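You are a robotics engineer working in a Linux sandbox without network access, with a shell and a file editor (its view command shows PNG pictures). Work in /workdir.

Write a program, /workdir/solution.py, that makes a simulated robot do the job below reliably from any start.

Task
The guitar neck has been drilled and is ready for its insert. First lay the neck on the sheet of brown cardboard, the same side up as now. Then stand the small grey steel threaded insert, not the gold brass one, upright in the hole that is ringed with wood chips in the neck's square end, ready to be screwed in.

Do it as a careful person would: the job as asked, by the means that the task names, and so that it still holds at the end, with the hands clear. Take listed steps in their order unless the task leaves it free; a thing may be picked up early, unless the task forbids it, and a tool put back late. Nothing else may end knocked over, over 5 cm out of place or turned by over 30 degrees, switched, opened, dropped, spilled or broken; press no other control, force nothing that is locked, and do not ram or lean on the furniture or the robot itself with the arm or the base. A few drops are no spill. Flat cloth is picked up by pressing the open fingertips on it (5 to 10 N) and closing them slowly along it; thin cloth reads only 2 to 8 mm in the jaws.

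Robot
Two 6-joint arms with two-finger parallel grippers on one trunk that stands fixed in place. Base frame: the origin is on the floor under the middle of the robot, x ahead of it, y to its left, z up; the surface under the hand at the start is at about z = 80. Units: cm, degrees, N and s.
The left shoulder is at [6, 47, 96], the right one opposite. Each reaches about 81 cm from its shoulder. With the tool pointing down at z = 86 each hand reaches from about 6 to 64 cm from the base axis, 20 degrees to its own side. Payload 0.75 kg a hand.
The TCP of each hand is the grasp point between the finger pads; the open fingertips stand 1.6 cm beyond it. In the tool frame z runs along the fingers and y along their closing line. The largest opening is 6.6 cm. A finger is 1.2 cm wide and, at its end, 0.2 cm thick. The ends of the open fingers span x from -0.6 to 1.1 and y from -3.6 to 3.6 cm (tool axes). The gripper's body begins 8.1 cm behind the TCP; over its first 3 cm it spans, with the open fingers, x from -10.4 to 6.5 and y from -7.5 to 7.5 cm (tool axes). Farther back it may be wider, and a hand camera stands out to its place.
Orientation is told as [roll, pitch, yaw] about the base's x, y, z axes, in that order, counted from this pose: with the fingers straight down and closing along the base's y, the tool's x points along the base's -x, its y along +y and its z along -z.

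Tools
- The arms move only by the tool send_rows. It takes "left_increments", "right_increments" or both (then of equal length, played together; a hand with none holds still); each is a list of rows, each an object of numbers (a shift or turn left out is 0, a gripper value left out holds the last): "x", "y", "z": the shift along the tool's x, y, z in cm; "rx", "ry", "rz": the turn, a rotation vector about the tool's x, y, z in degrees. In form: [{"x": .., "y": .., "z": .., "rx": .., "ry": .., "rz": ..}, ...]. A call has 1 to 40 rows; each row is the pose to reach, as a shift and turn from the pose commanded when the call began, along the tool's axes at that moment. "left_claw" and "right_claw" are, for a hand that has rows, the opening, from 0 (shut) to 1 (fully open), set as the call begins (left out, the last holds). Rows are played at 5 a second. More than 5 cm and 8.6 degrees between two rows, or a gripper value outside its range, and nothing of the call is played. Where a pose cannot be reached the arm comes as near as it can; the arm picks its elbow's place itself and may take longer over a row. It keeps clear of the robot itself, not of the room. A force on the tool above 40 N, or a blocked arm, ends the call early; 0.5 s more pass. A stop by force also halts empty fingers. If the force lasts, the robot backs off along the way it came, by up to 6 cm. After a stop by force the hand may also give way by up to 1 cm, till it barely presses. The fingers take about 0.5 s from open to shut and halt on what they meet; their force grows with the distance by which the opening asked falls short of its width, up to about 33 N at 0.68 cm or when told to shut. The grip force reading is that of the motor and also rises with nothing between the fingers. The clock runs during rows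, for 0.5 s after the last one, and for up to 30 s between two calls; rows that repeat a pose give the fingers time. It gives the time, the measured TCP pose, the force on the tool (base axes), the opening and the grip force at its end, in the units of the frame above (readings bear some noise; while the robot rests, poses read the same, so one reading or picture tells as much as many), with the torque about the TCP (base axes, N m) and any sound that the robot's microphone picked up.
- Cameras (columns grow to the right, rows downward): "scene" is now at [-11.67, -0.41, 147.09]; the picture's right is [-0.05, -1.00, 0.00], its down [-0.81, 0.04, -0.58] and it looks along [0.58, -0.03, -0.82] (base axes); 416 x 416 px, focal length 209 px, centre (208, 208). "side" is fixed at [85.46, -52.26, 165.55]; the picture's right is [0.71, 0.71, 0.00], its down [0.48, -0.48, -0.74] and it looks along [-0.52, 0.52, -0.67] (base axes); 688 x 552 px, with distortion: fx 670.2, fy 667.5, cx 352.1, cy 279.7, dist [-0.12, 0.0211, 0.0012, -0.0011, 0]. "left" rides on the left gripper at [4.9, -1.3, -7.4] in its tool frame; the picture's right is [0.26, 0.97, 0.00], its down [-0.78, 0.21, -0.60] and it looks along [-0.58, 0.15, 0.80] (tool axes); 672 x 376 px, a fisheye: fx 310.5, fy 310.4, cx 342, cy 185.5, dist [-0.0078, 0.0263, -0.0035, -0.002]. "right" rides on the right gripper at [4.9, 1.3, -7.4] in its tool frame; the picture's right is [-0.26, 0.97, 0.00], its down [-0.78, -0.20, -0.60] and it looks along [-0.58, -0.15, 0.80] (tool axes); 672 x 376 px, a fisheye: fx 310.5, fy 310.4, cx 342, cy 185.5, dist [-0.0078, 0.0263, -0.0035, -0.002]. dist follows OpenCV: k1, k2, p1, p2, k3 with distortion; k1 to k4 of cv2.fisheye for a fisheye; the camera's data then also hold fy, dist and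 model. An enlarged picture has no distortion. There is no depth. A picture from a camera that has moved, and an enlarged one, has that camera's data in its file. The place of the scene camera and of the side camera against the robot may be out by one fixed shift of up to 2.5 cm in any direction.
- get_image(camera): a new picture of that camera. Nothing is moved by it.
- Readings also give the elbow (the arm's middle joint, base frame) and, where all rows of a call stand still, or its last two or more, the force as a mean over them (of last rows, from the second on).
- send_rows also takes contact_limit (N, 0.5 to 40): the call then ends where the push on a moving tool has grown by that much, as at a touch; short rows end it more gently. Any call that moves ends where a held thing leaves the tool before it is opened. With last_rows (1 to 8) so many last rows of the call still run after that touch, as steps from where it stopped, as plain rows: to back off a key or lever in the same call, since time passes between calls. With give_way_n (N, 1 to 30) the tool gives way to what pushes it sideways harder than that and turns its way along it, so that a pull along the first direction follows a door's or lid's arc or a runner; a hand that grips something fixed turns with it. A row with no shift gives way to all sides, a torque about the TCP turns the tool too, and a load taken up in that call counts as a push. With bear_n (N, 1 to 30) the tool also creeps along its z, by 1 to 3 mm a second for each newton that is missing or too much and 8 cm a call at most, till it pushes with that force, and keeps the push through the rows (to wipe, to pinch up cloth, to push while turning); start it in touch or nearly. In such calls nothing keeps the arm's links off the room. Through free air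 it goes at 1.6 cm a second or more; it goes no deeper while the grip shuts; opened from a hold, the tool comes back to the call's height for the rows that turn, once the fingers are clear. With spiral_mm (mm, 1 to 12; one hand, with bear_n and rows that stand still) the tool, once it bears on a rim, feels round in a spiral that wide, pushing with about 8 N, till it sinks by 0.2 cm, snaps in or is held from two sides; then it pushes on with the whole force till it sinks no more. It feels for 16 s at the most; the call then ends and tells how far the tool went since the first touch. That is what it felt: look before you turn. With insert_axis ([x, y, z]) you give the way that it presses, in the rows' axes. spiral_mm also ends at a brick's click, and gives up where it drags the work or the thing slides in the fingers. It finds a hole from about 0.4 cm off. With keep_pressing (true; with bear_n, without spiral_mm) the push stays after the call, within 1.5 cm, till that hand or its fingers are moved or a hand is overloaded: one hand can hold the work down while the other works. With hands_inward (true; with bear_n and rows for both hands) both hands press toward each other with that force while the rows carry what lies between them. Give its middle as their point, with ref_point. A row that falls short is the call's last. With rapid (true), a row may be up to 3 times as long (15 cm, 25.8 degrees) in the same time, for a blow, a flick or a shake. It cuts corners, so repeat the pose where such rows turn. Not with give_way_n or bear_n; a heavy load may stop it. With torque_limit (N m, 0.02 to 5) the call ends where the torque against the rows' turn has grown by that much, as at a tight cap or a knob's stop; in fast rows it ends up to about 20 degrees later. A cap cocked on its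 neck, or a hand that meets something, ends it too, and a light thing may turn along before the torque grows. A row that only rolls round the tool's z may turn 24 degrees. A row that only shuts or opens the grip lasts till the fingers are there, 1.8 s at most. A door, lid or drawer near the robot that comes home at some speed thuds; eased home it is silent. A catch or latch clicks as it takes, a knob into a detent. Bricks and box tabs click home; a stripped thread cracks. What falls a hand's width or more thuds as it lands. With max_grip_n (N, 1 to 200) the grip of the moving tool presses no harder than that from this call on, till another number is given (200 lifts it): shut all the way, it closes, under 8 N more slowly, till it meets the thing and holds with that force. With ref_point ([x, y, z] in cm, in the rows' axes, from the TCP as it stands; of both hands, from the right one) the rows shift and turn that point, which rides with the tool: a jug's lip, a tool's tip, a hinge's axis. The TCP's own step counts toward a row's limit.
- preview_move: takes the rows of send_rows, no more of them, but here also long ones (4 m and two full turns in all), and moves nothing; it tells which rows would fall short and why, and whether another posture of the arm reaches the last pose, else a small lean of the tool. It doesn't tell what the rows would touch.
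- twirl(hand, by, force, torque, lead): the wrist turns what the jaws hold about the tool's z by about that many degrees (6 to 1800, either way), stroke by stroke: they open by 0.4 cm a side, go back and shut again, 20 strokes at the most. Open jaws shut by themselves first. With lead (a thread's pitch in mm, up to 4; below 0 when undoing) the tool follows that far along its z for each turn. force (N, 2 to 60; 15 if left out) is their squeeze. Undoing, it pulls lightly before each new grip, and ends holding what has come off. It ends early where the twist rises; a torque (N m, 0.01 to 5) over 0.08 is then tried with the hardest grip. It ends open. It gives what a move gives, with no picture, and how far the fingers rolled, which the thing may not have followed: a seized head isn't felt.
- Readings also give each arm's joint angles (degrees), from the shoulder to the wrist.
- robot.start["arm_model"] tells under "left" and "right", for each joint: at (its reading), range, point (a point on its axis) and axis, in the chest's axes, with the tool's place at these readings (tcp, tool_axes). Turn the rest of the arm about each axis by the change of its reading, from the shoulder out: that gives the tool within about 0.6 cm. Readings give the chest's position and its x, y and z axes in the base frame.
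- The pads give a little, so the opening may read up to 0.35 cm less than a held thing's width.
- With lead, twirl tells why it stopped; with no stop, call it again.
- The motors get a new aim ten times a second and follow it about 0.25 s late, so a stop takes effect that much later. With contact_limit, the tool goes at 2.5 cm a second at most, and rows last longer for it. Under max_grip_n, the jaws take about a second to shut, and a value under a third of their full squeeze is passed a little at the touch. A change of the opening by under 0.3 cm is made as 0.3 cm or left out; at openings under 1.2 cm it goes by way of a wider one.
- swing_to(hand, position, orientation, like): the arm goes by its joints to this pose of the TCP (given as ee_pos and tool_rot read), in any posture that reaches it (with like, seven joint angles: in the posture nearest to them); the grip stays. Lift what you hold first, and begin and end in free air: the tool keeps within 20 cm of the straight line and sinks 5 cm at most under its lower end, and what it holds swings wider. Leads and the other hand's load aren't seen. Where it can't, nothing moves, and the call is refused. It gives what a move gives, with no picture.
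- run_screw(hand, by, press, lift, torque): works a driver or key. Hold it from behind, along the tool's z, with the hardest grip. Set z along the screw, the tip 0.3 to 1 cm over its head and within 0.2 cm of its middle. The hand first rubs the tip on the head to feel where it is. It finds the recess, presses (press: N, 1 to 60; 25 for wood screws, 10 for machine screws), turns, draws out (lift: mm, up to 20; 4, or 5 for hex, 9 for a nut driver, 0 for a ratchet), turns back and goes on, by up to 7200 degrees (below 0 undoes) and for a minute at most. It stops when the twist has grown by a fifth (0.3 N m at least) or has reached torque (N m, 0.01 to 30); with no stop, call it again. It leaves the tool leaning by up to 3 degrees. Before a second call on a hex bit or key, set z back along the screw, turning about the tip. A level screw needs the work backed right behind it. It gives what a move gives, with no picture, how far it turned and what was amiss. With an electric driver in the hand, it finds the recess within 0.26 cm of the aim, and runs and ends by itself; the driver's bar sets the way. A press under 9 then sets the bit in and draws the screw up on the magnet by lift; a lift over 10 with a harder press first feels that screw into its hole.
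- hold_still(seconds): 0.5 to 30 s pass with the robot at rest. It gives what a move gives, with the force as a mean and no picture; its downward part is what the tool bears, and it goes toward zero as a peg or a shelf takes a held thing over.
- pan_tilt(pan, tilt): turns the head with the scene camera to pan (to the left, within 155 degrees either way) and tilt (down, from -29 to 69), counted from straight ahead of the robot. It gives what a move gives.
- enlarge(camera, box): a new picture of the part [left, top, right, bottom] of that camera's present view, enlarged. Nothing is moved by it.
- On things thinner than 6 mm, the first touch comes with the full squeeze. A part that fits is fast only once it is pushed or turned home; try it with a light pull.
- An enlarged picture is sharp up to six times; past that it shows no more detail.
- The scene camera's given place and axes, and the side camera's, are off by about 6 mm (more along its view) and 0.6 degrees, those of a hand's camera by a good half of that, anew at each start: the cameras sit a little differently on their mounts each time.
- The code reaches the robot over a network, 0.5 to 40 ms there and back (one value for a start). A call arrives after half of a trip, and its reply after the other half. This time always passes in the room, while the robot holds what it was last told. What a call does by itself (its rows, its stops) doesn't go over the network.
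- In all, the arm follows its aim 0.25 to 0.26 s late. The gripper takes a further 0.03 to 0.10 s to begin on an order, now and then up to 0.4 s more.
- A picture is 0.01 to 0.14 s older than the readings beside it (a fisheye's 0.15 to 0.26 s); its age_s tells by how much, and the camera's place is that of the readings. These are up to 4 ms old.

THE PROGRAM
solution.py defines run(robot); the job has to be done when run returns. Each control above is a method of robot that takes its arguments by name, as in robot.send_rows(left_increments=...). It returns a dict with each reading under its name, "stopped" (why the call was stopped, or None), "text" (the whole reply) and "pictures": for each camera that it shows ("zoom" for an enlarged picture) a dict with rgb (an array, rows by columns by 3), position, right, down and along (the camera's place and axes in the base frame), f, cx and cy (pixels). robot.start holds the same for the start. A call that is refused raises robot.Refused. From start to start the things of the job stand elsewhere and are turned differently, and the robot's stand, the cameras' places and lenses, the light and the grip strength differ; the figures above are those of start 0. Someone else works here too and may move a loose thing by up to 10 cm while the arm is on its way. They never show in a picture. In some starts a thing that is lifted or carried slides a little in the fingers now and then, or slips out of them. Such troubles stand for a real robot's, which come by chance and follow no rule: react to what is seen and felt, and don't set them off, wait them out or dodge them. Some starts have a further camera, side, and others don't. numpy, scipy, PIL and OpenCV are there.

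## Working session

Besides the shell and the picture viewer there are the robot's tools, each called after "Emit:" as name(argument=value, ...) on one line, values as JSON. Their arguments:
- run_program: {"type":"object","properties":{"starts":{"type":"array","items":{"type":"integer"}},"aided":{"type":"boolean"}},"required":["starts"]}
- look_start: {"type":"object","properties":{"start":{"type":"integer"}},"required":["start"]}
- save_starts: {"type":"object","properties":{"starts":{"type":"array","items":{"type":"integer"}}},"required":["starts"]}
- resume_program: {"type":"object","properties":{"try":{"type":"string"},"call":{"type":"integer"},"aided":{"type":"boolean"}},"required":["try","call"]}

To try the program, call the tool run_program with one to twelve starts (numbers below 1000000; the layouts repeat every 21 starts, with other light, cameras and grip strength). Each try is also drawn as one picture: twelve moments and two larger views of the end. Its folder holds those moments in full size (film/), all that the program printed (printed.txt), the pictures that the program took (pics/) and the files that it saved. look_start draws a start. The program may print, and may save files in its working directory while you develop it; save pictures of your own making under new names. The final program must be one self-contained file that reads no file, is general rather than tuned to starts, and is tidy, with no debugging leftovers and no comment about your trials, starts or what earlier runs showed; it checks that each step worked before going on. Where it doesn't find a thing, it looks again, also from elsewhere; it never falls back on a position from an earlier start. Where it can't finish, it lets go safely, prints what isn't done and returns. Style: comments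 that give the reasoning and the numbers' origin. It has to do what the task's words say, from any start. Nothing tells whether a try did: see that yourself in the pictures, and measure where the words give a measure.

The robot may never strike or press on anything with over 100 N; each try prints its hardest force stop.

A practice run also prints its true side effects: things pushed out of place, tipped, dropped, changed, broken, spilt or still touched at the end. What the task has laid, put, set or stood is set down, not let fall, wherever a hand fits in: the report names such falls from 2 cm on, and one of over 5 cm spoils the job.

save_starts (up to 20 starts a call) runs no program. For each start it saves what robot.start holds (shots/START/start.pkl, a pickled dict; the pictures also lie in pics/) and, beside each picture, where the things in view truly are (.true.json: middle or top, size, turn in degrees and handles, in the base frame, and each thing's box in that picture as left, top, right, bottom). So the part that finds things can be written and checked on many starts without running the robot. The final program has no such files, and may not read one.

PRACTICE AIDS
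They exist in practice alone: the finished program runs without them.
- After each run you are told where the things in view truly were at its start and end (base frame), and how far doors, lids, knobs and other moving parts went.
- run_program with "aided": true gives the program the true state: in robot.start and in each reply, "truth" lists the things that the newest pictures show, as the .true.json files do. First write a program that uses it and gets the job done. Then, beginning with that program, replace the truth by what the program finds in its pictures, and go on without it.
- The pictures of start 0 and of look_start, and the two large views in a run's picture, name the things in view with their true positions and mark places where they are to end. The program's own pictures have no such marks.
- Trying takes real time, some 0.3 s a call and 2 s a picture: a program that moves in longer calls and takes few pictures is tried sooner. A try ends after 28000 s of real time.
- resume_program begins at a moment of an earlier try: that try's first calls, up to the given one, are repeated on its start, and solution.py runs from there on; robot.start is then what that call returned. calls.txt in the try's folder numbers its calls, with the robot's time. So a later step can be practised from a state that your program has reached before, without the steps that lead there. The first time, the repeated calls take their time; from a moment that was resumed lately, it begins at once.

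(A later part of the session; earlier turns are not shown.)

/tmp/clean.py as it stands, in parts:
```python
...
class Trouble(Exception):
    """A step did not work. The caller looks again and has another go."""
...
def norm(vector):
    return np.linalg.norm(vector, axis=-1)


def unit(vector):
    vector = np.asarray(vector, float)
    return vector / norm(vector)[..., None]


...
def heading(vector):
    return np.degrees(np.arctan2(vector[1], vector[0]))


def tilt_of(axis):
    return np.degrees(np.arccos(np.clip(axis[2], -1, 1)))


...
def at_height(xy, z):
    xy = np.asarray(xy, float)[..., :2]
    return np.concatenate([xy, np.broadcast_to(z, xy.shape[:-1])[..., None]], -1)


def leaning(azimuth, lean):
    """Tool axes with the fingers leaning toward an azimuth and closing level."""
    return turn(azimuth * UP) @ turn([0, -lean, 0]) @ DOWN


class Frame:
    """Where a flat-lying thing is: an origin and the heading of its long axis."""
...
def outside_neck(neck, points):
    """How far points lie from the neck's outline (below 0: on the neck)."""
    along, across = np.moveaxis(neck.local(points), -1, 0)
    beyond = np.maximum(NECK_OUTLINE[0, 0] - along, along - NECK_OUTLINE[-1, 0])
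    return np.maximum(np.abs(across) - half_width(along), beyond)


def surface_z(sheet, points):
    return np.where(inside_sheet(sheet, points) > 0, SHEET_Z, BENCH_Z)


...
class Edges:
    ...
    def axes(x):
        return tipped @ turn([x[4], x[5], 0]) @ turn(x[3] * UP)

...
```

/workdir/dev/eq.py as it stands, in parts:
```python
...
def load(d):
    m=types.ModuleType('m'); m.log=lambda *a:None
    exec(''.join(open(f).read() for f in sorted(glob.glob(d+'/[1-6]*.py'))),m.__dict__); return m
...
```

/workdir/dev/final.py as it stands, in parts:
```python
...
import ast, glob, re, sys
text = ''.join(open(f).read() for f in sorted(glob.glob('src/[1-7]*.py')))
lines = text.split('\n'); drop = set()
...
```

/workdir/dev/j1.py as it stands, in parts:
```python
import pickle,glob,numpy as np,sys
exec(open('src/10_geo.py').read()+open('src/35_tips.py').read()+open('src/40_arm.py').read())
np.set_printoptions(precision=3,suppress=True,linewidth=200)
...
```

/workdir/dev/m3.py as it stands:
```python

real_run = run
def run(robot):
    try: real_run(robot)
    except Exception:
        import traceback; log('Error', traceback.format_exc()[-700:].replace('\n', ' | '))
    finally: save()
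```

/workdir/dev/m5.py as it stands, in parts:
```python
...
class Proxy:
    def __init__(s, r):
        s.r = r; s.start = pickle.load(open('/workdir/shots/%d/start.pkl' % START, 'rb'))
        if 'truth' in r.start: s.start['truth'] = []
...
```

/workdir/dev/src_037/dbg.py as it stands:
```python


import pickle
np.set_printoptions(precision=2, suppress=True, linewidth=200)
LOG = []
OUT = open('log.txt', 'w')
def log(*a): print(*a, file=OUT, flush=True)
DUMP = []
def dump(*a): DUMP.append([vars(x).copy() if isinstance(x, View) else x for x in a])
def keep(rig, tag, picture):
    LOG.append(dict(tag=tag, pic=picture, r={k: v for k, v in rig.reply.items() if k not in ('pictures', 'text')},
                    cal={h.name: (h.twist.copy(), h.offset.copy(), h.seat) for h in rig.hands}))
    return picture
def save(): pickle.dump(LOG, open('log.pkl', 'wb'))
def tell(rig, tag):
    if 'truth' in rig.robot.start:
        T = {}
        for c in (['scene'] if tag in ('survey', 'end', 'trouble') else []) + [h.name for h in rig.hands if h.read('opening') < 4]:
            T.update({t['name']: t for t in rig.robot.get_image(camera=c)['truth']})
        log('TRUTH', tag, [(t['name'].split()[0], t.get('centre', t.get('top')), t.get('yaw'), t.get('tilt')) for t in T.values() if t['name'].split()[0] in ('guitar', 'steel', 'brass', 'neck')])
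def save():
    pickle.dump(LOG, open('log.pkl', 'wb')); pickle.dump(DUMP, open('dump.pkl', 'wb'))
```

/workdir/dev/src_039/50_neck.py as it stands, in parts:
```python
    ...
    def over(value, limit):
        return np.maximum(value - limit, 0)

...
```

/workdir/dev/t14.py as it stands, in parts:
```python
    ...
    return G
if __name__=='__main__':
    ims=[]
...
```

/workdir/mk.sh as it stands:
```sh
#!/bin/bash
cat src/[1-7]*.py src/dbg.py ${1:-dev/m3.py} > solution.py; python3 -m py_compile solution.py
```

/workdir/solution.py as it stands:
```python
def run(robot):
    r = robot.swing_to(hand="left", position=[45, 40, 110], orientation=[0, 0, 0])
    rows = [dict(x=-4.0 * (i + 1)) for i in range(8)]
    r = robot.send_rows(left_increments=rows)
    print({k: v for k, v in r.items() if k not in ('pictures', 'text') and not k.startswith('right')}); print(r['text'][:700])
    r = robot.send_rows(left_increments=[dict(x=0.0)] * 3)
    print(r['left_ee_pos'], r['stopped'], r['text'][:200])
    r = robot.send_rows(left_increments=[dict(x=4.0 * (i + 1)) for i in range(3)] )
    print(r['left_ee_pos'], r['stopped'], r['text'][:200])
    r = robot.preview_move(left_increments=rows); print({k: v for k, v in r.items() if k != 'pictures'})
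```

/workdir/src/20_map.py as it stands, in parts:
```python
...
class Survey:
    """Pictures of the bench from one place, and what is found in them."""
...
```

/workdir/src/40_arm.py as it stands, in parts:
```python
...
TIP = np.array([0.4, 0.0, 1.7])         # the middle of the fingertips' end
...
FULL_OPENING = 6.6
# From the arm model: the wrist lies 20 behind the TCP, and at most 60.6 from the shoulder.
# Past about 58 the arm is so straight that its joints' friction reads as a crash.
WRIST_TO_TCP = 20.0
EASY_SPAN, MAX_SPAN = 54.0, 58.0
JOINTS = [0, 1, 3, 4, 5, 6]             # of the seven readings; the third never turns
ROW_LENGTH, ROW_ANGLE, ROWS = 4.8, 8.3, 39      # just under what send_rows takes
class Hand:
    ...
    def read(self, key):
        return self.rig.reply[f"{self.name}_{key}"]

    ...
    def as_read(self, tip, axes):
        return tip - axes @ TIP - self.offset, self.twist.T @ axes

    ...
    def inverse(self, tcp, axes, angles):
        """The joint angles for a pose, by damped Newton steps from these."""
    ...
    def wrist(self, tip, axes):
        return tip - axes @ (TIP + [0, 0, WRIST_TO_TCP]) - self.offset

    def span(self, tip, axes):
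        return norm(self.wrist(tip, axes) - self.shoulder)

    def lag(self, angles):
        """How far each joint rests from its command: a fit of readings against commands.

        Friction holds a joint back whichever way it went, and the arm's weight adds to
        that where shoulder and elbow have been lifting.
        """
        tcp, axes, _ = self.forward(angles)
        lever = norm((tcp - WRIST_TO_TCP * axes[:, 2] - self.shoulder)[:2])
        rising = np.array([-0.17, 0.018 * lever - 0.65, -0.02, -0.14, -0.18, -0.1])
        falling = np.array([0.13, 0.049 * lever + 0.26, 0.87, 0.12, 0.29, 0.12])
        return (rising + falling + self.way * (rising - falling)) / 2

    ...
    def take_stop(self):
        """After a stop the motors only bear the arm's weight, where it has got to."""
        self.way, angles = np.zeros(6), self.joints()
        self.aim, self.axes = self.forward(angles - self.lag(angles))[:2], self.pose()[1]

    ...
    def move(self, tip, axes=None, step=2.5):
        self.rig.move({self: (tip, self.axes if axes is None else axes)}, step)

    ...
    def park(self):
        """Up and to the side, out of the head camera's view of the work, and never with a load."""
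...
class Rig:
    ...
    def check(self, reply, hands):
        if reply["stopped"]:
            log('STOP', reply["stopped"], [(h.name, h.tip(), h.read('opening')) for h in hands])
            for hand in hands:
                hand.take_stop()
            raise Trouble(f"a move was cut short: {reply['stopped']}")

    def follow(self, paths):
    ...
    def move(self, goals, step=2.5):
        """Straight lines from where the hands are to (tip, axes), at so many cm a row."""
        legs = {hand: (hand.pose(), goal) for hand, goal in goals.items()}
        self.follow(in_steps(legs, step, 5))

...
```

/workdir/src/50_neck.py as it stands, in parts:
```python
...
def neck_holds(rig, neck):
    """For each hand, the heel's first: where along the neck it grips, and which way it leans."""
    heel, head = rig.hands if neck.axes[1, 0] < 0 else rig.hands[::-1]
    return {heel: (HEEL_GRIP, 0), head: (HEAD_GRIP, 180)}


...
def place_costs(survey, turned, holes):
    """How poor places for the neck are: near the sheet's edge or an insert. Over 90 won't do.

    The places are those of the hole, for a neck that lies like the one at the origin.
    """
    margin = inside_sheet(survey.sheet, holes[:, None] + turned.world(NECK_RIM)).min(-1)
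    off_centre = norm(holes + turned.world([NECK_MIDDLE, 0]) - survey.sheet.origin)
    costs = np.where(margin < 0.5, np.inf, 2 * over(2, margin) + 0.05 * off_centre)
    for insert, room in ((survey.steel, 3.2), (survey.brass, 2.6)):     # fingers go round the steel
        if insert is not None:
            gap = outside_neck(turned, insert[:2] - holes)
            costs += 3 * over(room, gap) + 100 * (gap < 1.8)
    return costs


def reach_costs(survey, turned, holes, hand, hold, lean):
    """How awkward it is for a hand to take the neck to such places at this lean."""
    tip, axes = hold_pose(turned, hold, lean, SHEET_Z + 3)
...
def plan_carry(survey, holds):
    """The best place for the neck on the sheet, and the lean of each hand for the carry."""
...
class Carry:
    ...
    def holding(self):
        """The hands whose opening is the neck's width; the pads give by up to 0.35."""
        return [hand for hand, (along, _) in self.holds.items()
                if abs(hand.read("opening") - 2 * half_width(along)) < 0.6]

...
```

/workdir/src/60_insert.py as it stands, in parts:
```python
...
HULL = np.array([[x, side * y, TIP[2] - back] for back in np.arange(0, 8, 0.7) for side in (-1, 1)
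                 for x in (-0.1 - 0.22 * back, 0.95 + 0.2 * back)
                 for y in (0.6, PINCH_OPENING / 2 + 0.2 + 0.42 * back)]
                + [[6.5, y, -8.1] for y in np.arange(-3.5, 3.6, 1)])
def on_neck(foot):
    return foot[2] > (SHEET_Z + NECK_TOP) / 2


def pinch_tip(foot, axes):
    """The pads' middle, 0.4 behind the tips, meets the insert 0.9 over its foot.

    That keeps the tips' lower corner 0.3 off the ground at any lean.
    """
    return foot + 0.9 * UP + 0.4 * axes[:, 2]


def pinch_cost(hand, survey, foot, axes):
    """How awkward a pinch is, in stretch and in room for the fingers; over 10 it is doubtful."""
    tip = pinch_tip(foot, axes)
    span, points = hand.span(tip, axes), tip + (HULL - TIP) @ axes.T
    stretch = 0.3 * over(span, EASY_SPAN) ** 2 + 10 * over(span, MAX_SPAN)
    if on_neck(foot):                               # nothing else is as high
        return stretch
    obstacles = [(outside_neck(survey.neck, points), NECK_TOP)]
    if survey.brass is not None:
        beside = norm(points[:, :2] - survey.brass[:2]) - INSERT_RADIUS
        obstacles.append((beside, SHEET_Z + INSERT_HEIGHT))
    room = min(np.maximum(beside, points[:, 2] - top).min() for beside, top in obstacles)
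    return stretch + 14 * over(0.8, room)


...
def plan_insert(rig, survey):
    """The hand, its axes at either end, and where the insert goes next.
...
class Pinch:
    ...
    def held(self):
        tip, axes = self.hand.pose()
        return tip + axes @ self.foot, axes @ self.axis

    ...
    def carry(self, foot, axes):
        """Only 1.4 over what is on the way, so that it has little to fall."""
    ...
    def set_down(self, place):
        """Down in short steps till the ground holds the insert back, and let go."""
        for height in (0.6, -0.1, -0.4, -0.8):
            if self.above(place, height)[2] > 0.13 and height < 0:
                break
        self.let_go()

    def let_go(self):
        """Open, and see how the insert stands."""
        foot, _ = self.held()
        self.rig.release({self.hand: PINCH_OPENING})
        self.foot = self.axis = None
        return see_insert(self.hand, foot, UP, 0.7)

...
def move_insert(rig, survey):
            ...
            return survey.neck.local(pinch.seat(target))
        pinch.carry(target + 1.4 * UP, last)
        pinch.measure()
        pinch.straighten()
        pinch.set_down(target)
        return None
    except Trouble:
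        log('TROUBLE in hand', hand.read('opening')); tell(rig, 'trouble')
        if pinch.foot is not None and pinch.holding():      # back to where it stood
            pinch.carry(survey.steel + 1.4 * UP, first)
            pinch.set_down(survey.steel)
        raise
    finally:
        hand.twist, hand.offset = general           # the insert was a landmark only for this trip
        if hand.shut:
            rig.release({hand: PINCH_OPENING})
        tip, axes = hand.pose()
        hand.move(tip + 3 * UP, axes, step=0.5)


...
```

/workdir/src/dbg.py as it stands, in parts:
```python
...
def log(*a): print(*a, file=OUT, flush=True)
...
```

Emit:
run_program(starts=[0], aided=true)

```text
start 0: the program ran to its end; ended at 5 s after 5 calls; force stops 0; side effects: none; picture: runs/041_start0/film.png
truly, at the start (base frame, cm): guitar neck middle [26.2, -9.5, 81.3], turned -92.0 degrees; cardboard sheet middle [58.2, 0.2, 80.2], turned 88.0 degrees; steel threaded insert middle [49.0, -8.6, 81.0], turned 88.0 degrees; neck heel hole top [27.3, 16.8, 80.9], turned -92.0 degrees; brass threaded insert middle [49.2, 1.4, 81.0], turned 88.0 degrees
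truly, at the end (base frame, cm): guitar neck middle [26.2, -9.5, 81.3], turned -92.0 degrees; cardboard sheet middle [58.2, 0.2, 80.2], turned 88.0 degrees; steel threaded insert middle [49.0, -8.6, 81.0], turned 88.0 degrees; neck heel hole top [27.3, 16.8, 80.9], turned -92.0 degrees; brass threaded insert middle [49.2, 1.4, 81.0], turned 88.0 degrees; black neck bolt middle [35.0, 65.0, 83.6], turned -90.0 degrees; mahogany trial block middle [35.0, 65.0, 81.4], turned -90.0 degrees; long hex key middle [48.3, 70.0, 81.0], turned -90.0 degrees
oment: [-0.11, -0.25, 0.0]
left_opening: 6.59
left_grasp_force: 0.1
left_joint angles: [8.3, 40.9, 0.0, 19.9, 0.0, 119.7, 8.1]
left_elbow: [29.9, 43.5, 114.8]
left hand out of reach, approached as far as the arm can: row 3 (row 3: the arm is stretched; short by 1.3 cm and 0.0 degrees)
right_ee_pos: [33.52, -11.37, 97.81]
right_tool_rot: [-0.5, 0.3, 0.1]
right_wrist_force: [2.4, 2.7, 2.1]
right_moment: [-0.19, 0.2, 0.04]
right_opening: 6.59
right_grasp_force: 0.0
right_joint angles: [52.3, 19.3, 0.0, 79.4, 0.0, 81.9, 52.2]
right_elbow: [15.51, -34.69, 122.29]
left joints 
[55.71, 39.73, 109.38] None time_s: 3.9
left_ee_pos: [55.71, 39.73, 109.38]
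left_tool_rot: [0.1, 0.6, -0.2]
left_wrist_force: [-17.1, 2.4, -7.5]
left_mean force: [-17.63, 1.88, -7.93]
left_moment: [-0.06, -0.36, 0.03]
left_openi
[44.28, 39.92, 108.59] None time_s: 5.3
left_ee_pos: [44.28, 39.92, 108.59]
left_tool_rot: [0.4, 1.9, -0.2]
left_wrist_force: [17.9, -2.6, 8.4]
left_moment: [0.06, 0.32, -0.05]
left_opening: 6.59
left_grasp_force: 0.0
left_joint
{'stopped': None, 'text': 'left hand would fall short: row 4, 5, 6, 7, 8 (row 4: joint 5 at its end (1 is at the shoulder); short by 3.9 cm and 0.0 degrees; no clear posture reaches the last pose from here)', 'left hand would fall short': 'row 4, 5, 6, 7, 8 (row 4: joint 5 at its end (1 is at the shoulder); short by 3.9 cm and 0.0 degrees; no clear posture reaches the last pose from here)', 'truth': [{'name': 'guitar neck', 'centre': [26.2, -9.5, 81.3], 'size': [64.1, 7.4, 2.7], 'yaw': -92.0, 'tilt': 0, 'foot_top_z': [80.0, 82.7]}, {'name': 'cardboard sheet', 'centre': [58.2, 0.2, 80.2], 'size': [78.0, 35.0, 0.4], 'yaw': 88.0, 'tilt': 0, 'foot_top_z': [80.0, 80.4]}, {'name': 'steel threaded insert', 'centre': [49.0, -8.6, 81.0], 'size': [1.2, 1.2, 1.3], 'yaw': 88.0, 'tilt': 0, 'foot_top_z': [80.4, 81.7]}, {'name': 'neck heel hole', 'top': [27.3, 16.8, 80.9], 'size': [1.1, 1.1], 'yaw': -92.0}, {'name': 'brass threaded insert', 'centre': [49.2, 1.4, 81.0], 'size': [1.2, 1.2, 1.3], 'yaw': 88.0, 'tilt': 0, 'foot_top_z': [80.4, 81.7]}, {'name': 'black neck bolt', 'centre': [35.0, 65.0, 83.6], 'size': [1.0, 1.0, 4.1], 'yaw': -90.0, 'tilt': 0, 'foot_top_z': [81.5, 85.6]}, {'name': 'mahogany trial block', 'centre': [35.0, 65.0, 81.4], 'size': [11.0, 5.6, 2.7], 'yaw': -90.0, 'tilt': 0, 'foot_top_z': [80.0, 82.7]}, {'name': 'long hex key', 'centre': [48.3, 70.0, 81.0], 'size': [9.2, 2.0, 13.4], 'yaw': -90.0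, 'tilt': 90, 'foot_top_z': [80.0, 82.0]}]}
```

```bash
cd /workdir; python3 - <<'E'
import glob,numpy as np
seen=set()
for f in sorted(glob.glob('runs/*/log.txt')):
    P=[]
    for l in open(f):
        if l.startswith('TRUTH'):
            try: T=eval(l[l.index('['):])
            except Exception: continue
            for t in T:
                if t[0]=='steel' and t[1][2]<81.2: P.append((l.split()[1],np.array(t[1][:2])))
            if l.split()[1]=='taken': break
    if len(P)>1:
        for a,b in zip(P,P[1:]):
            if np.linalg.norm(a[1]-b[1])>1: print(f[5:-8],a[1],np.round(b[1]-a[1],1),b[0],end=' | '); 
E
cat > dev/plan.py <<'E'
import sys,glob,pickle,json,types,numpy as np
from multiprocessing import Pool
np.set_printoptions(precision=1,suppress=True,linewidth=200)
M=types.ModuleType('m'); M.log=M.tell=M.dump=lambda *a:None
exec(''.join(open(f).read() for f in sorted(glob.glob('src/[1-7]*.py'))),M.__dict__)
def joints(h,tip,axes):
    a=np.array([-np.degrees(np.arctan2(*(tip-h.shoulder)[1::-1])),30,80,0,40,0.]); return h.inverse(*h.as_read(tip,axes),a)
def one(s):
    R=types.SimpleNamespace(start=pickle.load(open('shots/%d/start.pkl'%s,'rb'))); rig=M.Rig(R)
    T={t['name']:t for t in (lambda j:j if isinstance(j,list) else j['things'])(json.load(open(sorted(glob.glob('shots/%d/pics/*scene.true.json'%s))[0])))}
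    S=M.Survey.__new__(M.Survey)
    S.sheet=M.Frame(T['cardboard sheet']['centre'],T['cardboard sheet']['yaw']%180); S.neck=M.Frame(T['neck heel hole']['top'],T['guitar neck']['yaw'])
    st=M.at_height(T['steel threaded insert']['centre'],80.4); S.steel=st; S.brass=M.at_height(T['brass threaded insert']['centre'],80.4)
    place,leans=M.plan_carry(S,M.neck_holds(rig,S.neck)); S.neck=place
    rng=np.random.default_rng(s); out=[]
    for k in range(int(sys.argv[1])+1):
        while True:
            a=rng.uniform(0,6.283); p=st+(k>0)*rng.uniform(4,10)*np.array([np.cos(a),np.sin(a),0])
            if k==0 or M.outside_neck(place,p)>1.5 and M.norm(p-S.brass)>2.5: break
        p[2]=M.surface_z(S.sheet,p); S.steel=p; trips=[]
        for n in range(4):
            try: h,f,l,t=M.plan_insert(rig,S)
            except M.Trouble: trips.append(None); break
            a,b=M.pinch_tip(S.steel,f),M.pinch_tip(t,l); ja,jb=joints(h,a,f),joints(h,b,l)
            pts=a+(M.HULL-M.TIP)@f.T; room=np.maximum(M.outside_neck(place,pts),pts[:,2]-83.1).min()
            trips.append((round(M.tilt_of(-f[:,2])),h.span(a,f),h.span(b,l),ja[4],jb[4],room))
            if M.on_neck(t): break
            S.steel=t
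        out.append(trips)
    f=lambda t:'X' if t is None else 'l%d s%.1f/%.1f w%.0f/%.0f r%.1f'%t
    moved=out[1:]; ok=[t for t in moved if None not in t and len(t)<4]
    return '%2d hole %s %.0f %s | %s | moved: fail %d staged %d span>57 %d wrist<12 %d room<.4 %d'%(s,place.origin,place.yaw,[int(v) for v in leans.values()],'; '.join(map(f,out[0])),len(moved)-len(ok),sum(len(t)>1 for t in ok),
        sum(any(max(x[1:3])>57 for x in t) for t in ok),sum(any(min(x[3:5])<12 for x in t) for t in ok),sum(any(x[5]<.4 for x in t) for t in ok))
if __name__=='__main__':
    for r in Pool(2).imap(one,range(21)): print(r)
E
echo; time OMP_NUM_THREADS=1 python3 dev/plan.py 20
```

```text
028_start14 [63.1 17. ] [-7.2  2.2] trouble | 028_start2 [46.9 -4.1] [-0.2 -9. ] trouble | 030_start17 [65.8 10.3] [1.6 7.9] trouble | 030_start19 [49.4 -1.9] [-6.1  5.8] trouble | 030_start20 [50.2 -5.7] [-4.1  7.6] trouble | 030_start23 [46.9 -4.1] [-5.   2.2] trouble | 030_start44 [46.9 -4.1] [-1.2 -5.6] trouble | 032_start100 [48.7 -2.6] [-2.4  8.2] trouble | 032_start108 [46.5 -3.5] [-3.7  6.4] trouble | 032_start109 [64.9 14.1] [-5.1  5.8] trouble | 
 0 hole [56.  22.7] -92 [10, 22] | l12 s54.0/53.6 w57/57 r1.2; l28 s54.5/46.4 w40/30 r5.6 | moved: fail 0 staged 14 span>57 0 wrist<12 0 room<.4 1
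 1 hole [60.2 29.9] -93 [26, 38] | l38 s54.5/47.5 w28/16 r1.2; l18 s54.4/51.3 w52/49 r4.1 | moved: fail 0 staged 8 span>57 0 wrist<12 4 room<.4 0
 2 hole [ 52.1 -16.2] 86 [18, 10] | l18 s53.4/49.9 w50/47 r1.0 | moved: fail 0 staged 0 span>57 0 wrist<12 0 room<.4 0
 3 hole [55.3 26.8] -96 [10, 16] | l30 s54.6/43.5 w38/24 r1.3 | moved: fail 0 staged 8 span>57 0 wrist<12 0 room<.4 1
 4 hole [48.2 26.7] -89 [10, 10] | l38 s54.7/47.9 w29/17 r2.9; l20 s54.0/40.8 w49/33 r2.7 | moved: fail 0 staged 11 span>57 3 wrist<12 9 room<.4 0
 5 hole [ 59.4 -15.7] 88 [24, 38] | l30 s54.5/52.0 w38/36 r1.0 | moved: fail 0 staged 3 span>57 0 wrist<12 0 room<.4 0
 6 hole [58.8 30.9] -93 [10, 38] | l24 s54.9/53.7 w46/43 r1.1; l22 s54.1/48.3 w46/40 r5.9 | moved: fail 0 staged 10 span>57 1 wrist<12 4 room<.4 2
 7 hole [42.9 32.6] -86 [10, 16] | l28 s54.3/30.8 w40/15 r7.7 | moved: fail 0 staged 6 span>57 0 wrist<12 7 room<.4 0
 8 hole [46. 30.] -90 [10, 10] | l30 s54.2/33.8 w38/15 r3.9 | moved: fail 0 staged 8 span>57 0 wrist<12 6 room<.4 0
 9 hole [46. 30.] -90 [10, 10] | l30 s54.3/33.9 w38/14 r3.9 | moved: fail 0 staged 9 span>57 0 wrist<12 7 room<.4 0
10 hole [55.2 23.7] -96 [10, 10] | l56 s56.4/34.7 w20/-26 r1.1; l18 s46.2/48.9 w38/45 r1.3 | moved: fail 4 staged 12 span>57 5 wrist<12 9 room<.4 0
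11 hole [54.8 20.7] -93 [10, 10] | l56 s57.5/36.9 w22/-23 r-0.3; l18 s48.4/50.0 w41/47 r2.1 | moved: fail 5 staged 13 span>57 13 wrist<12 11 room<.4 3
12 hole [55.7 29.7] -98 [10, 20] | l22 s54.5/45.7 w47/36 r1.2 | moved: fail 0 staged 1 span>57 0 wrist<12 0 room<.4 0
13 hole [56.5 22.8] -90 [10, 34] | l12 s53.0/54.3 w56/58 r1.1; l30 s54.7/46.2 w39/27 r5.7 | moved: fail 0 staged 19 span>57 0 wrist<12 4 room<.4 0
14 hole [46. 30.] -90 [10, 10] | l30 s54.2/33.8 w38/14 r3.9 | moved: fail 0 staged 5 span>57 0 wrist<12 5 room<.4 0
15 hole [46. 30.] -90 [10, 10] | l30 s54.2/33.8 w38/14 r3.9 | moved: fail 0 staged 4 span>57 0 wrist<12 3 room<.4 0
16 hole [57.5 28.6] -96 [10, 26] | l30 s55.2/44.8 w40/26 r1.4 | moved: fail 0 staged 9 span>57 1 wrist<12 0 room<.4 1
17 hole [ 49. -21.] 84 [10, 14] | l42 s56.2/48.2 w27/12 r1.1; l18 s54.5/44.8 w52/40 r0.8 | moved: fail 1 staged 19 span>57 2 wrist<12 9 room<.4 0
18 hole [ 50.3 -14.9] 83 [10, 10] | l54 s55.1/40.5 w9/-16 r2.5; l18 s54.3/49.2 w51/46 r4.5 | moved: fail 2 staged 18 span>57 6 wrist<12 13 room<.4 0
19 hole [58.4 31.2] -96 [10, 32] | l30 s55.2/44.9 w40/26 r1.4 | moved: fail 0 staged 3 span>57 0 wrist<12 0 room<.4 0
20 hole [57.4 27.4] -93 [10, 30] | l18 s54.6/54.4 w52/52 r0.9; l22 s54.5/48.1 w47/40 r5.5 | moved: fail 0 staged 8 span>57 0 wrist<12 0 room<.4 0
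real	0m32.426s
user	1m0.676s
sys	0m0.283s
```

```bash
cd /workdir; python3 - <<'E'
import glob,re,numpy as np
for f in sorted(glob.glob('runs/0[234]*/log.txt')):
    if int(f[5:8])<28: continue
    for i,l in enumerate(open(f)):
        m=re.search(r'at (\[.*?\]) miss \[(.*?)\]',l)
        if m:
            v=np.array(m.group(2).split(),float)
            if np.linalg.norm(v)>1.1: print(f[5:-8],i,l.strip()[:110])
E
```

```text
028_start2 62 right at [21.04 11.34 87.09] miss [0.1  0.46 2.09] [ 1.79 -0.31  0.32] F [0.3, 0.4, -8.6] 6.59
028_start2 67 right at [21.18 11.49 95.93] miss [0.09 0.08 1.93] [ 1.69 -0.58  0.1 ] F [0.9, 1.3, -8.5] 6.59
028_start2 101 right at [21.16 11.36 82.85] miss [0.28 0.68 2.25] [ 2.41 -0.53 -0.11] F [1.2, 4.3, 12.7] 0.0
028_start2 106 right at [21.26 12.   86.69] miss [0.03 0.5  1.69] [ 2.09 -0.32  0.01] F [3.5, 10.1, -6.3] 6.59
028_start2 111 right at [21.26 12.15 95.73] miss [-0.01  0.14  1.73] [ 1.7 -0.3 -0. ] F [0.9, -0.4, -7.3] 6.59
032_start104 25 left at [30.98  9.06 92.79] miss [-0.18 -0.23 -1.21] [0.9  0.98 0.24] F [4.7, -11.1, -18.6] 5.53
032_start104 34 right at [ 24.69 -46.73 106.83] miss [ 18.7  -27.36  16.83] [ -0.5    8.24 -41.87] F [9.8, -1.1, 7.7] 6.6
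032_start104 35 left at [-2.93  0.87 83.87] miss [-38.52  -8.84  -6.13] [ -3.03 -12.15 -40.03] F [1.7, 12.3, 2.9] 6.57
032_start104 40 left at [-3.06  0.65 83.87] miss [ -0.01  -0.01 -10.13] [0. 0. 0.] F [0.3, 4.7, 3.2] 6.57
036_start101 48 right at [31.4  -7.94 81.92] miss [0.18 0.25 1.33] [ 0.97 -0.71 -0.12] F [-1.2, -5.2, 28.2] 5.51
037_start2 88 right at [ 48.18 -19.    82.06] miss [0.1  0.04 1.37] [ 0.39 -0.44  0.41] F [-2.5, -3.2, 21.6] 5.51
040_start200 33 left at [54.57 24.22 81.84] miss [-0.06 -0.17  1.15] [-0.2  -0.01 -0.36] F [4.9, -1.4, 16.4] 5.52
040_start200 69 left at [62.25  6.01 92.58] miss [ 0.08 -0.05 -1.42] [ 0.36  0.75 -0.06] F [25.8, -20.0, -1.5] 3.0
040_start200 91 left at [47.84 12.45 83.2 ] miss [-0.01 -0.19  1.46] [ 0.05  0.81 -0.54] F [-1.3, 1.3, 3.1] 1.14
040_start200 92 left at [47.79 12.41 83.18] miss [ 0.01 -0.29  2.13] [ 0.07  0.94 -0.52] F [-0.1, -0.9, 0.5] 1.14
040_start200 93 left at [47.5  12.28 84.24] miss [-0.29 -0.14  1.06] [ 0.93  1.93 -0.9 ] F [-2.1, -0.6, -8.4] 1.14
040_start200 101 left at [48.07 10.88 90.13] miss [ 0.18 -0.36  2.55] [-0.02  0.95 -0.43] F [-1.2, 2.4, -10.0] 3.03
040_start200 103 left at [48.1  10.41 96.56] miss [ 0.03 -0.47  2.56] [-0.04  0.95 -0.62] F [-0.2, 0.6, -9.4] 3.03
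```

```bash
cd /workdir; python3 - <<'E'
def sub(p,a,b):
    s=open(p).read(); assert s.count(a)==1,(p,a); open(p,'w').write(s.replace(a,b))
p='src/40_arm.py'
sub(p,'''# From the arm model: the wrist lies 20 behind the TCP, and at most 60.6 from the shoulder.
# Past about 58 the arm is so straight that its joints' friction reads as a crash.
WRIST_TO_TCP = 20.0
EASY_SPAN, MAX_SPAN = 54.0, 58.0
''','''# From the arm model: the wrist lies 20 behind the TCP, and at most 60.6 from the shoulder.
WRIST_TO_TCP, FULL_SPAN = 20.0, 60.6
# The straighter the arm, the more force its joints' friction reads as: near the 40 N stop at 58.
EASY_SPAN, MAX_SPAN = 54.0, 57.0
''')
sub(p,'''    def lag(self, angles):''','''    def bend(self, tip, axes):
        """The angle between forearm and fingers. Near 0 two joints line up, and moves fall short.

        Upper arm and forearm are equally long, so the elbow stands over the middle of the span.
        """
        line = self.wrist(tip, axes) - self.shoulder
        slope = np.arcsin(unit(line)[2]) - np.arccos(min(norm(line) / FULL_SPAN, 1))
        forearm = at_height(np.cos(slope) * unit(line[:2]), np.sin(slope))
        return np.degrees(np.arccos(min(forearm @ axes[:, 2], 1)))

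    def lag(self, angles):''')
sub(p,'''        if reply["stopped"]:
            log('STOP', reply["stopped"], [(h.name, h.tip(), h.read('opening')) for h in hands])
            for hand in hands:
                hand.take_stop()
            raise Trouble(f"a move was cut short: {reply['stopped']}")
''','''        """A row that falls short ends a call just as a stop does, but only the text tells so."""
        cause = reply["stopped"] or ("out of reach" in reply["text"] and "a pose was out of reach")
        if cause:
            log('STOP', cause, [(h.name, h.tip(), h.read('opening'), h.read('joint angles')) for h in hands], [k + str(v) for k, v in reply.items() if 'reach' in k])
            for hand in hands:
                hand.take_stop()
            raise Trouble(f"a move was cut short: {cause}")
''')
p='src/50_neck.py'
sub(p,'''            costs += 3 * over(room, gap) + 100 * (gap < 1.8)
    return costs
''','''            costs += 3 * over(room, gap) + 100 * (gap < 1.8)
    if survey.steel is not None and survey.steel[0] > survey.sheet.origin[0]:
        # On the sheet's far half it takes a flat hand, whose camera comes low 12 short of it.
        costs += 0.3 * over(15, outside_neck(turned, survey.steel[:2] - holes))
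    return costs
''')
p='src/60_insert.py'
sub(p,'''    """How awkward a pinch is, in stretch and in room for the fingers; over 10 it is doubtful."""
    tip = pinch_tip(foot, axes)
    span, points = hand.span(tip, axes), tip + (HULL - TIP) @ axes.T
    stretch = 0.3 * over(span, EASY_SPAN) ** 2 + 10 * over(span, MAX_SPAN)
    if on_neck(foot):                               # nothing else is as high
        return stretch
''','''    """How awkward a pinch is, in posture and in room for the fingers; over 10 it is doubtful."""
    tip = pinch_tip(foot, axes)
    span, points = hand.span(tip, axes), tip + (HULL - TIP) @ axes.T
    bend = min(hand.bend(tip, axes), hand.bend(tip + 4 * UP, axes))     # also when lifted
    posture = 0.3 * over(span, EASY_SPAN) ** 2 + 10 * over(span, MAX_SPAN) + over(14, bend)
    if on_neck(foot):                               # nothing else is as high
        return posture
''')
sub(p,"    return stretch + 14 * over(0.8, room)","    return posture + 14 * over(0.8, room)")
sub(p,'''    def let_go(self):''','''    def put_back(self, foot, axes):
        """After a trouble, take the insert back to where it stood; failing that, straight down."""
        if norm((self.held()[0] - foot)[:2]) > 1.5:
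            with contextlib.suppress(Trouble):
                self.carry(foot + 1.4 * UP, axes)
        here, survey = self.held()[0], self.survey
        ground = NECK_TOP if outside_neck(survey.neck, here) < 0 else surface_z(survey.sheet, here)
        self.set_down(at_height(here, ground))

    def let_go(self):''')
sub(p,'''        if pinch.foot is not None and pinch.holding():      # back to where it stood
            pinch.carry(survey.steel + 1.4 * UP, first)
            pinch.set_down(survey.steel)
''','''        if pinch.foot is not None and pinch.holding():
            pinch.put_back(survey.steel, first)
''')
sub('dev/plan.py',"wrist<12 %d","|wrist|<10 %d")
sub('dev/plan.py',"min(x[3:5])<12","min(np.abs(x[3:5]))<10")
E
time OMP_NUM_THREADS=1 python3 dev/plan.py 20
```

```text
 0 hole [56.  22.7] -92 [10, 22] | l12 s54.0/53.6 w57/57 r1.2; l28 s54.5/46.4 w40/30 r5.6 | moved: fail 0 staged 14 span>57 0 |wrist|<10 0 room<.4 1
 1 hole [61.1 29.8] -95 [28, 38] | l38 s54.5/47.5 w28/16 r1.1; l18 s54.4/52.2 w52/50 r4.2 | moved: fail 0 staged 7 span>57 0 |wrist|<10 0 room<.4 0
 2 hole [ 52.1 -16.2] 86 [18, 10] | l18 s53.4/49.9 w50/47 r1.0 | moved: fail 0 staged 0 span>57 0 |wrist|<10 0 room<.4 0
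 3 hole [55.3 26.8] -96 [10, 16] | l30 s54.6/43.5 w38/24 r1.3 | moved: fail 0 staged 8 span>57 0 |wrist|<10 0 room<.4 1
 4 hole [46.7 28.2] -89 [10, 10] | l38 s54.7/47.9 w29/17 r4.5; l20 s54.0/38.8 w49/31 r3.7 | moved: fail 0 staged 11 span>57 3 |wrist|<10 0 room<.4 0
 5 hole [ 58.9 -15.8] 88 [22, 38] | l30 s54.9/51.5 w41/35 r1.0 | moved: fail 0 staged 3 span>57 0 |wrist|<10 0 room<.4 2
 6 hole [58.8 30.9] -93 [10, 38] | l24 s54.9/53.7 w46/43 r1.1; l22 s54.1/48.3 w46/40 r5.9 | moved: fail 0 staged 10 span>57 0 |wrist|<10 0 room<.4 2
 7 hole [42.9 32.6] -86 [10, 16] | l28 s54.3/30.8 w40/15 r7.7 | moved: fail 0 staged 7 span>57 0 |wrist|<10 0 room<.4 0
 8 hole [45. 31.] -90 [10, 10] | l30 s54.2/32.5 w38/13 r5.0 | moved: fail 0 staged 8 span>57 0 |wrist|<10 0 room<.4 0
 9 hole [45. 31.] -90 [10, 10] | l30 s54.3/32.6 w38/13 r5.0 | moved: fail 0 staged 9 span>57 0 |wrist|<10 0 room<.4 0
10 hole [52.5 27. ] -96 [10, 10] | l52 s56.5/32.3 w15/-23 r3.4; l18 s42.9/45.2 w34/40 r1.5 | moved: fail 5 staged 11 span>57 3 |wrist|<10 0 room<.4 0
11 hole [49.9 23. ] -93 [10, 10] | l54 s57.1/32.9 w15/-25 r3.6; l18 s44.0/44.7 w35/40 r1.6 | moved: fail 7 staged 12 span>57 3 |wrist|<10 0 room<.4 0
12 hole [55.7 29.7] -98 [10, 20] | l22 s54.5/45.7 w47/36 r1.2 | moved: fail 0 staged 1 span>57 0 |wrist|<10 0 room<.4 0
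13 hole [56.5 22.8] -90 [10, 34] | l12 s53.0/54.3 w56/58 r1.1; l30 s54.7/46.2 w39/27 r5.7 | moved: fail 0 staged 19 span>57 0 |wrist|<10 0 room<.4 0
14 hole [45. 31.] -90 [10, 10] | l30 s54.2/32.6 w38/13 r5.0 | moved: fail 0 staged 5 span>57 0 |wrist|<10 0 room<.4 0
15 hole [45. 31.] -90 [10, 10] | l30 s54.2/32.6 w38/13 r5.0 | moved: fail 0 staged 4 span>57 0 |wrist|<10 0 room<.4 0
16 hole [57.5 28.6] -96 [10, 26] | l30 s55.2/44.8 w40/26 r1.4 | moved: fail 0 staged 9 span>57 0 |wrist|<10 0 room<.4 1
17 hole [ 54.3 -21.4] 102 [10, 10] | l48 s54.6/53.8 w16/14 r5.1; l18 s48.0/49.2 w41/46 r2.0 | moved: fail 1 staged 19 span>57 2 |wrist|<10 0 room<.4 0
18 hole [ 49.3 -14.9] 83 [10, 10] | l50 s56.0/55.2 w17/14 r3.6; l18 s42.0/48.4 w33/45 r2.3 | moved: fail 3 staged 17 span>57 5 |wrist|<10 0 room<.4 0
19 hole [58.4 31.2] -96 [10, 32] | l30 s55.2/44.9 w40/26 r1.4 | moved: fail 0 staged 3 span>57 0 |wrist|<10 0 room<.4 0
20 hole [57.4 27.4] -93 [10, 30] | l18 s54.6/54.4 w52/52 r0.9; l22 s54.5/48.1 w47/40 r5.5 | moved: fail 0 staged 8 span>57 0 |wrist|<10 0 room<.4 0
real	0m58.671s
user	1m50.815s
sys	0m0.168s
```

```bash
cd /workdir; cat > dev/m6.py <<'E'

def run(robot):
    rig = Rig(robot); h = rig.hands[0]
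    for x in rig.hands: x.park()
    a, b = np.array([66, 5, 85.]), np.array([45, 22, 85.])
    for s0, s1 in ((0,0),(1,1),(2,2),(4,4),(7,7),(-3,-3),(-7,-7),(3,-3),(15,0),(0,30),(0,45),(15,30),(-15,-30)):
        out = []
        try:
            A, B = leaning(heading(a - h.shoulder) + s0, 54), leaning(heading(b - h.shoulder) + s1, 54)
            for tip, axes, step in ((a + 5 * UP, A, 4), (a - 2 * UP, A, 1.2), (a, A, .5), (b, B, 1.5), (b - 2.8 * UP, B, .5), (b, B, .5)):
                h.move(tip, axes, step); out.append((np.round(h.read('joint angles')[4:]).astype(int).tolist(), round(float(norm(h.tip() - tip)), 1)))
            h.park(); out.append(h.read('joint angles')[4:])
        except Trouble as t:
            out.append(str(t)[-60:]); out.append([str(v) for k, v in rig.reply.items() if 'reach' in k])
            for _ in range(3):
                with contextlib.suppress(Trouble): h.park()
        log('X', s0, s1, *out[2:])
E
./mk.sh dev/m6.py
```

```text
(no output)
```

Emit:
run_program(starts=[0], aided=true)

```text
start 0: the program ran to its end; ended at 261 s after 102 calls; force stops 0; side effects: none; picture: runs/042_start0/film.png
truly, at the start (base frame, cm): guitar neck middle [26.2, -9.5, 81.3], turned -92.0 degrees; cardboard sheet middle [58.2, 0.2, 80.2], turned 88.0 degrees; steel threaded insert middle [49.0, -8.6, 81.0], turned 88.0 degrees; neck heel hole top [27.3, 16.8, 80.9], turned -92.0 degrees; brass threaded insert middle [49.2, 1.4, 81.0], turned 88.0 degrees
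truly, at the end (base frame, cm): guitar neck middle [26.2, -9.5, 81.3], turned -92.0 degrees; cardboard sheet middle [58.2, 0.2, 80.2], turned 88.0 degrees; steel threaded insert middle [49.0, -8.6, 81.0], turned 88.0 degrees; neck heel hole top [27.3, 16.8, 80.9], turned -92.0 degrees; black neck bolt middle [35.0, 65.0, 83.6], turned -90.0 degrees; mahogany trial block middle [35.0, 65.0, 81.4], turned -90.0 degrees; plywood board middle [62.6, -55.1, 97.8], turned -90.0 degrees; long hex key middle [48.3, 70.0, 81.0], turned -90.0 degrees; grip mat middle [63.5, -56.5, 97.2], its own corners [[50.2, -36.0, 97.2], [50.2, -76.1, 97.2], [71.0, -77.4, 97.2], [80.0, -36.0, 97.2]], 100% lying open; drill chuck middle [65.0, -55.0, 118.1], turned to 0.0 degrees (shut 0.0, open 360.0); drill press table middle [64.5, -55.6, 95.4], slid to 0.0 (shut 0.0, open 4.0); quill lock lever middle [63.9, -47.5, 128.0], turned to 70.0 degrees (shut 0.0, open 70.0); vise jaw middle [20.8, 83.0, 85.8], slid to 8.0 (shut 0.0, open 9.0); drill quill middle [65.0, -55.0, 128.9], slid to 0.0 (shut 0.0, open 6.0)
truly, parts that move: vise jaw slides from 0 (shut) to 90 (open) mm: 80 at the start, 80 to 80 on the way, 80 at the end; drill chuck turns from 0 (shut) to 360 (open) degrees: 0 at the start, 0 to 0 on the way, 0 at the end; drill press table slides from 0 (shut) to 40 (open) mm: 0 at the start, 0 to 0 on the way, 0 at the end; quill lock lever turns from 0 (shut) to 70 (open) degrees: 70 at the start, 70 to 70 on the way, 70 at the end; drill quill slides from 0 (shut) to 60 (open) mm: 0 at the start, 0 to 0 on the way, 0 at the end
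```

```bash
cd /workdir; grep "^X" $(ls -d runs/* | tail -1)/log.txt | cut -c1-330
```

```text
X 0 0 ([0, 16, 0], 0.4) ([-2, -22, 1], 0.4) ([0, -28, 0], 0.3) ([0, -22, 0], 0.3) [-0.1, 98.6, -2.6]
X 1 1 ([-3, 16, 3], 0.4) a move was cut short: a pose was out of reach ["row 6 (row 6: the arm can't take that pose from this posture; short by 0.6 cm and 0.0 degrees)"]
X 2 2 ([-7, 16, 8], 0.5) ([-173, 22, 175], 0.5) ([-172, 27, 175], 0.3) ([-173, 22, 175], 0.4) [-0.1, 98.6, -2.7]
X 4 4 ([-14, 17, 17], 0.4) ([-167, 23, 172], 0.4) ([-169, 28, 174], 0.2) ([-167, 22, 172], 0.4) [-0.2, 98.6, -2.4]
X 7 7 ([-25, 18, 30], 0.4) ([-157, 23, 165], 0.3) ([-161, 28, 170], 0.2) ([-156, 23, 165], 0.6) [-0.4, 98.7, -2.4]
X -3 -3 ([12, 16, -14], 0.5) ([169, 22, -173], 0.4) ([171, 27, -175], 0.3) ([169, 22, -173], 0.6) [0.0, 98.8, -3.0]
X -7 -7 ([24, 18, -29], 0.4) ([157, 23, -165], 0.3) ([161, 28, -170], 0.2) ([157, 23, -166], 0.5) [0.5, 98.6, -3.2]
X 3 -3 ([-12, 16, 13], 0.9) a move was cut short: a pose was out of reach ["row 6 (row 6: the arm can't take that pose from this posture; short by 0.4 cm and 0.0 degrees)"]
X 15 0 ([-40, 24, 49], 0.4) ([-175, 21, 176], 0.3) ([-175, 27, 175], 0.2) ([-175, 21, 176], 0.6) [-0.4, 98.6, -2.6]
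X 0 30 ([0, 16, 0], 0.2) ([-102, 36, 136], 0.3) ([-108, 37, 144], 0.3) ([-102, 36, 135], 0.7) [-0.2, 98.6, -2.6]
X 0 45 ([0, 16, 0], 0.4) ([-81, 47, 129], 0.3) ([-86, 47, 135], 0.1) ([-82, 48, 129], 0.3) [-0.4, 98.6, -2.4]
X 15 30 ([-40, 25, 49], 0.4) ([-102, 36, 136], 0.3) ([-108, 37, 144], 0.2) ([-102, 36, 135], 0.3) [-0.3, 98.7, -2.6]
X -15 -30 ([41, 25, -50], 0.4) ([102, 36, -136], 0.3) ([108, 37, -143], 0.1) ([102, 36, -136], 0.4) [0.1, 98.6, -3.0]
```

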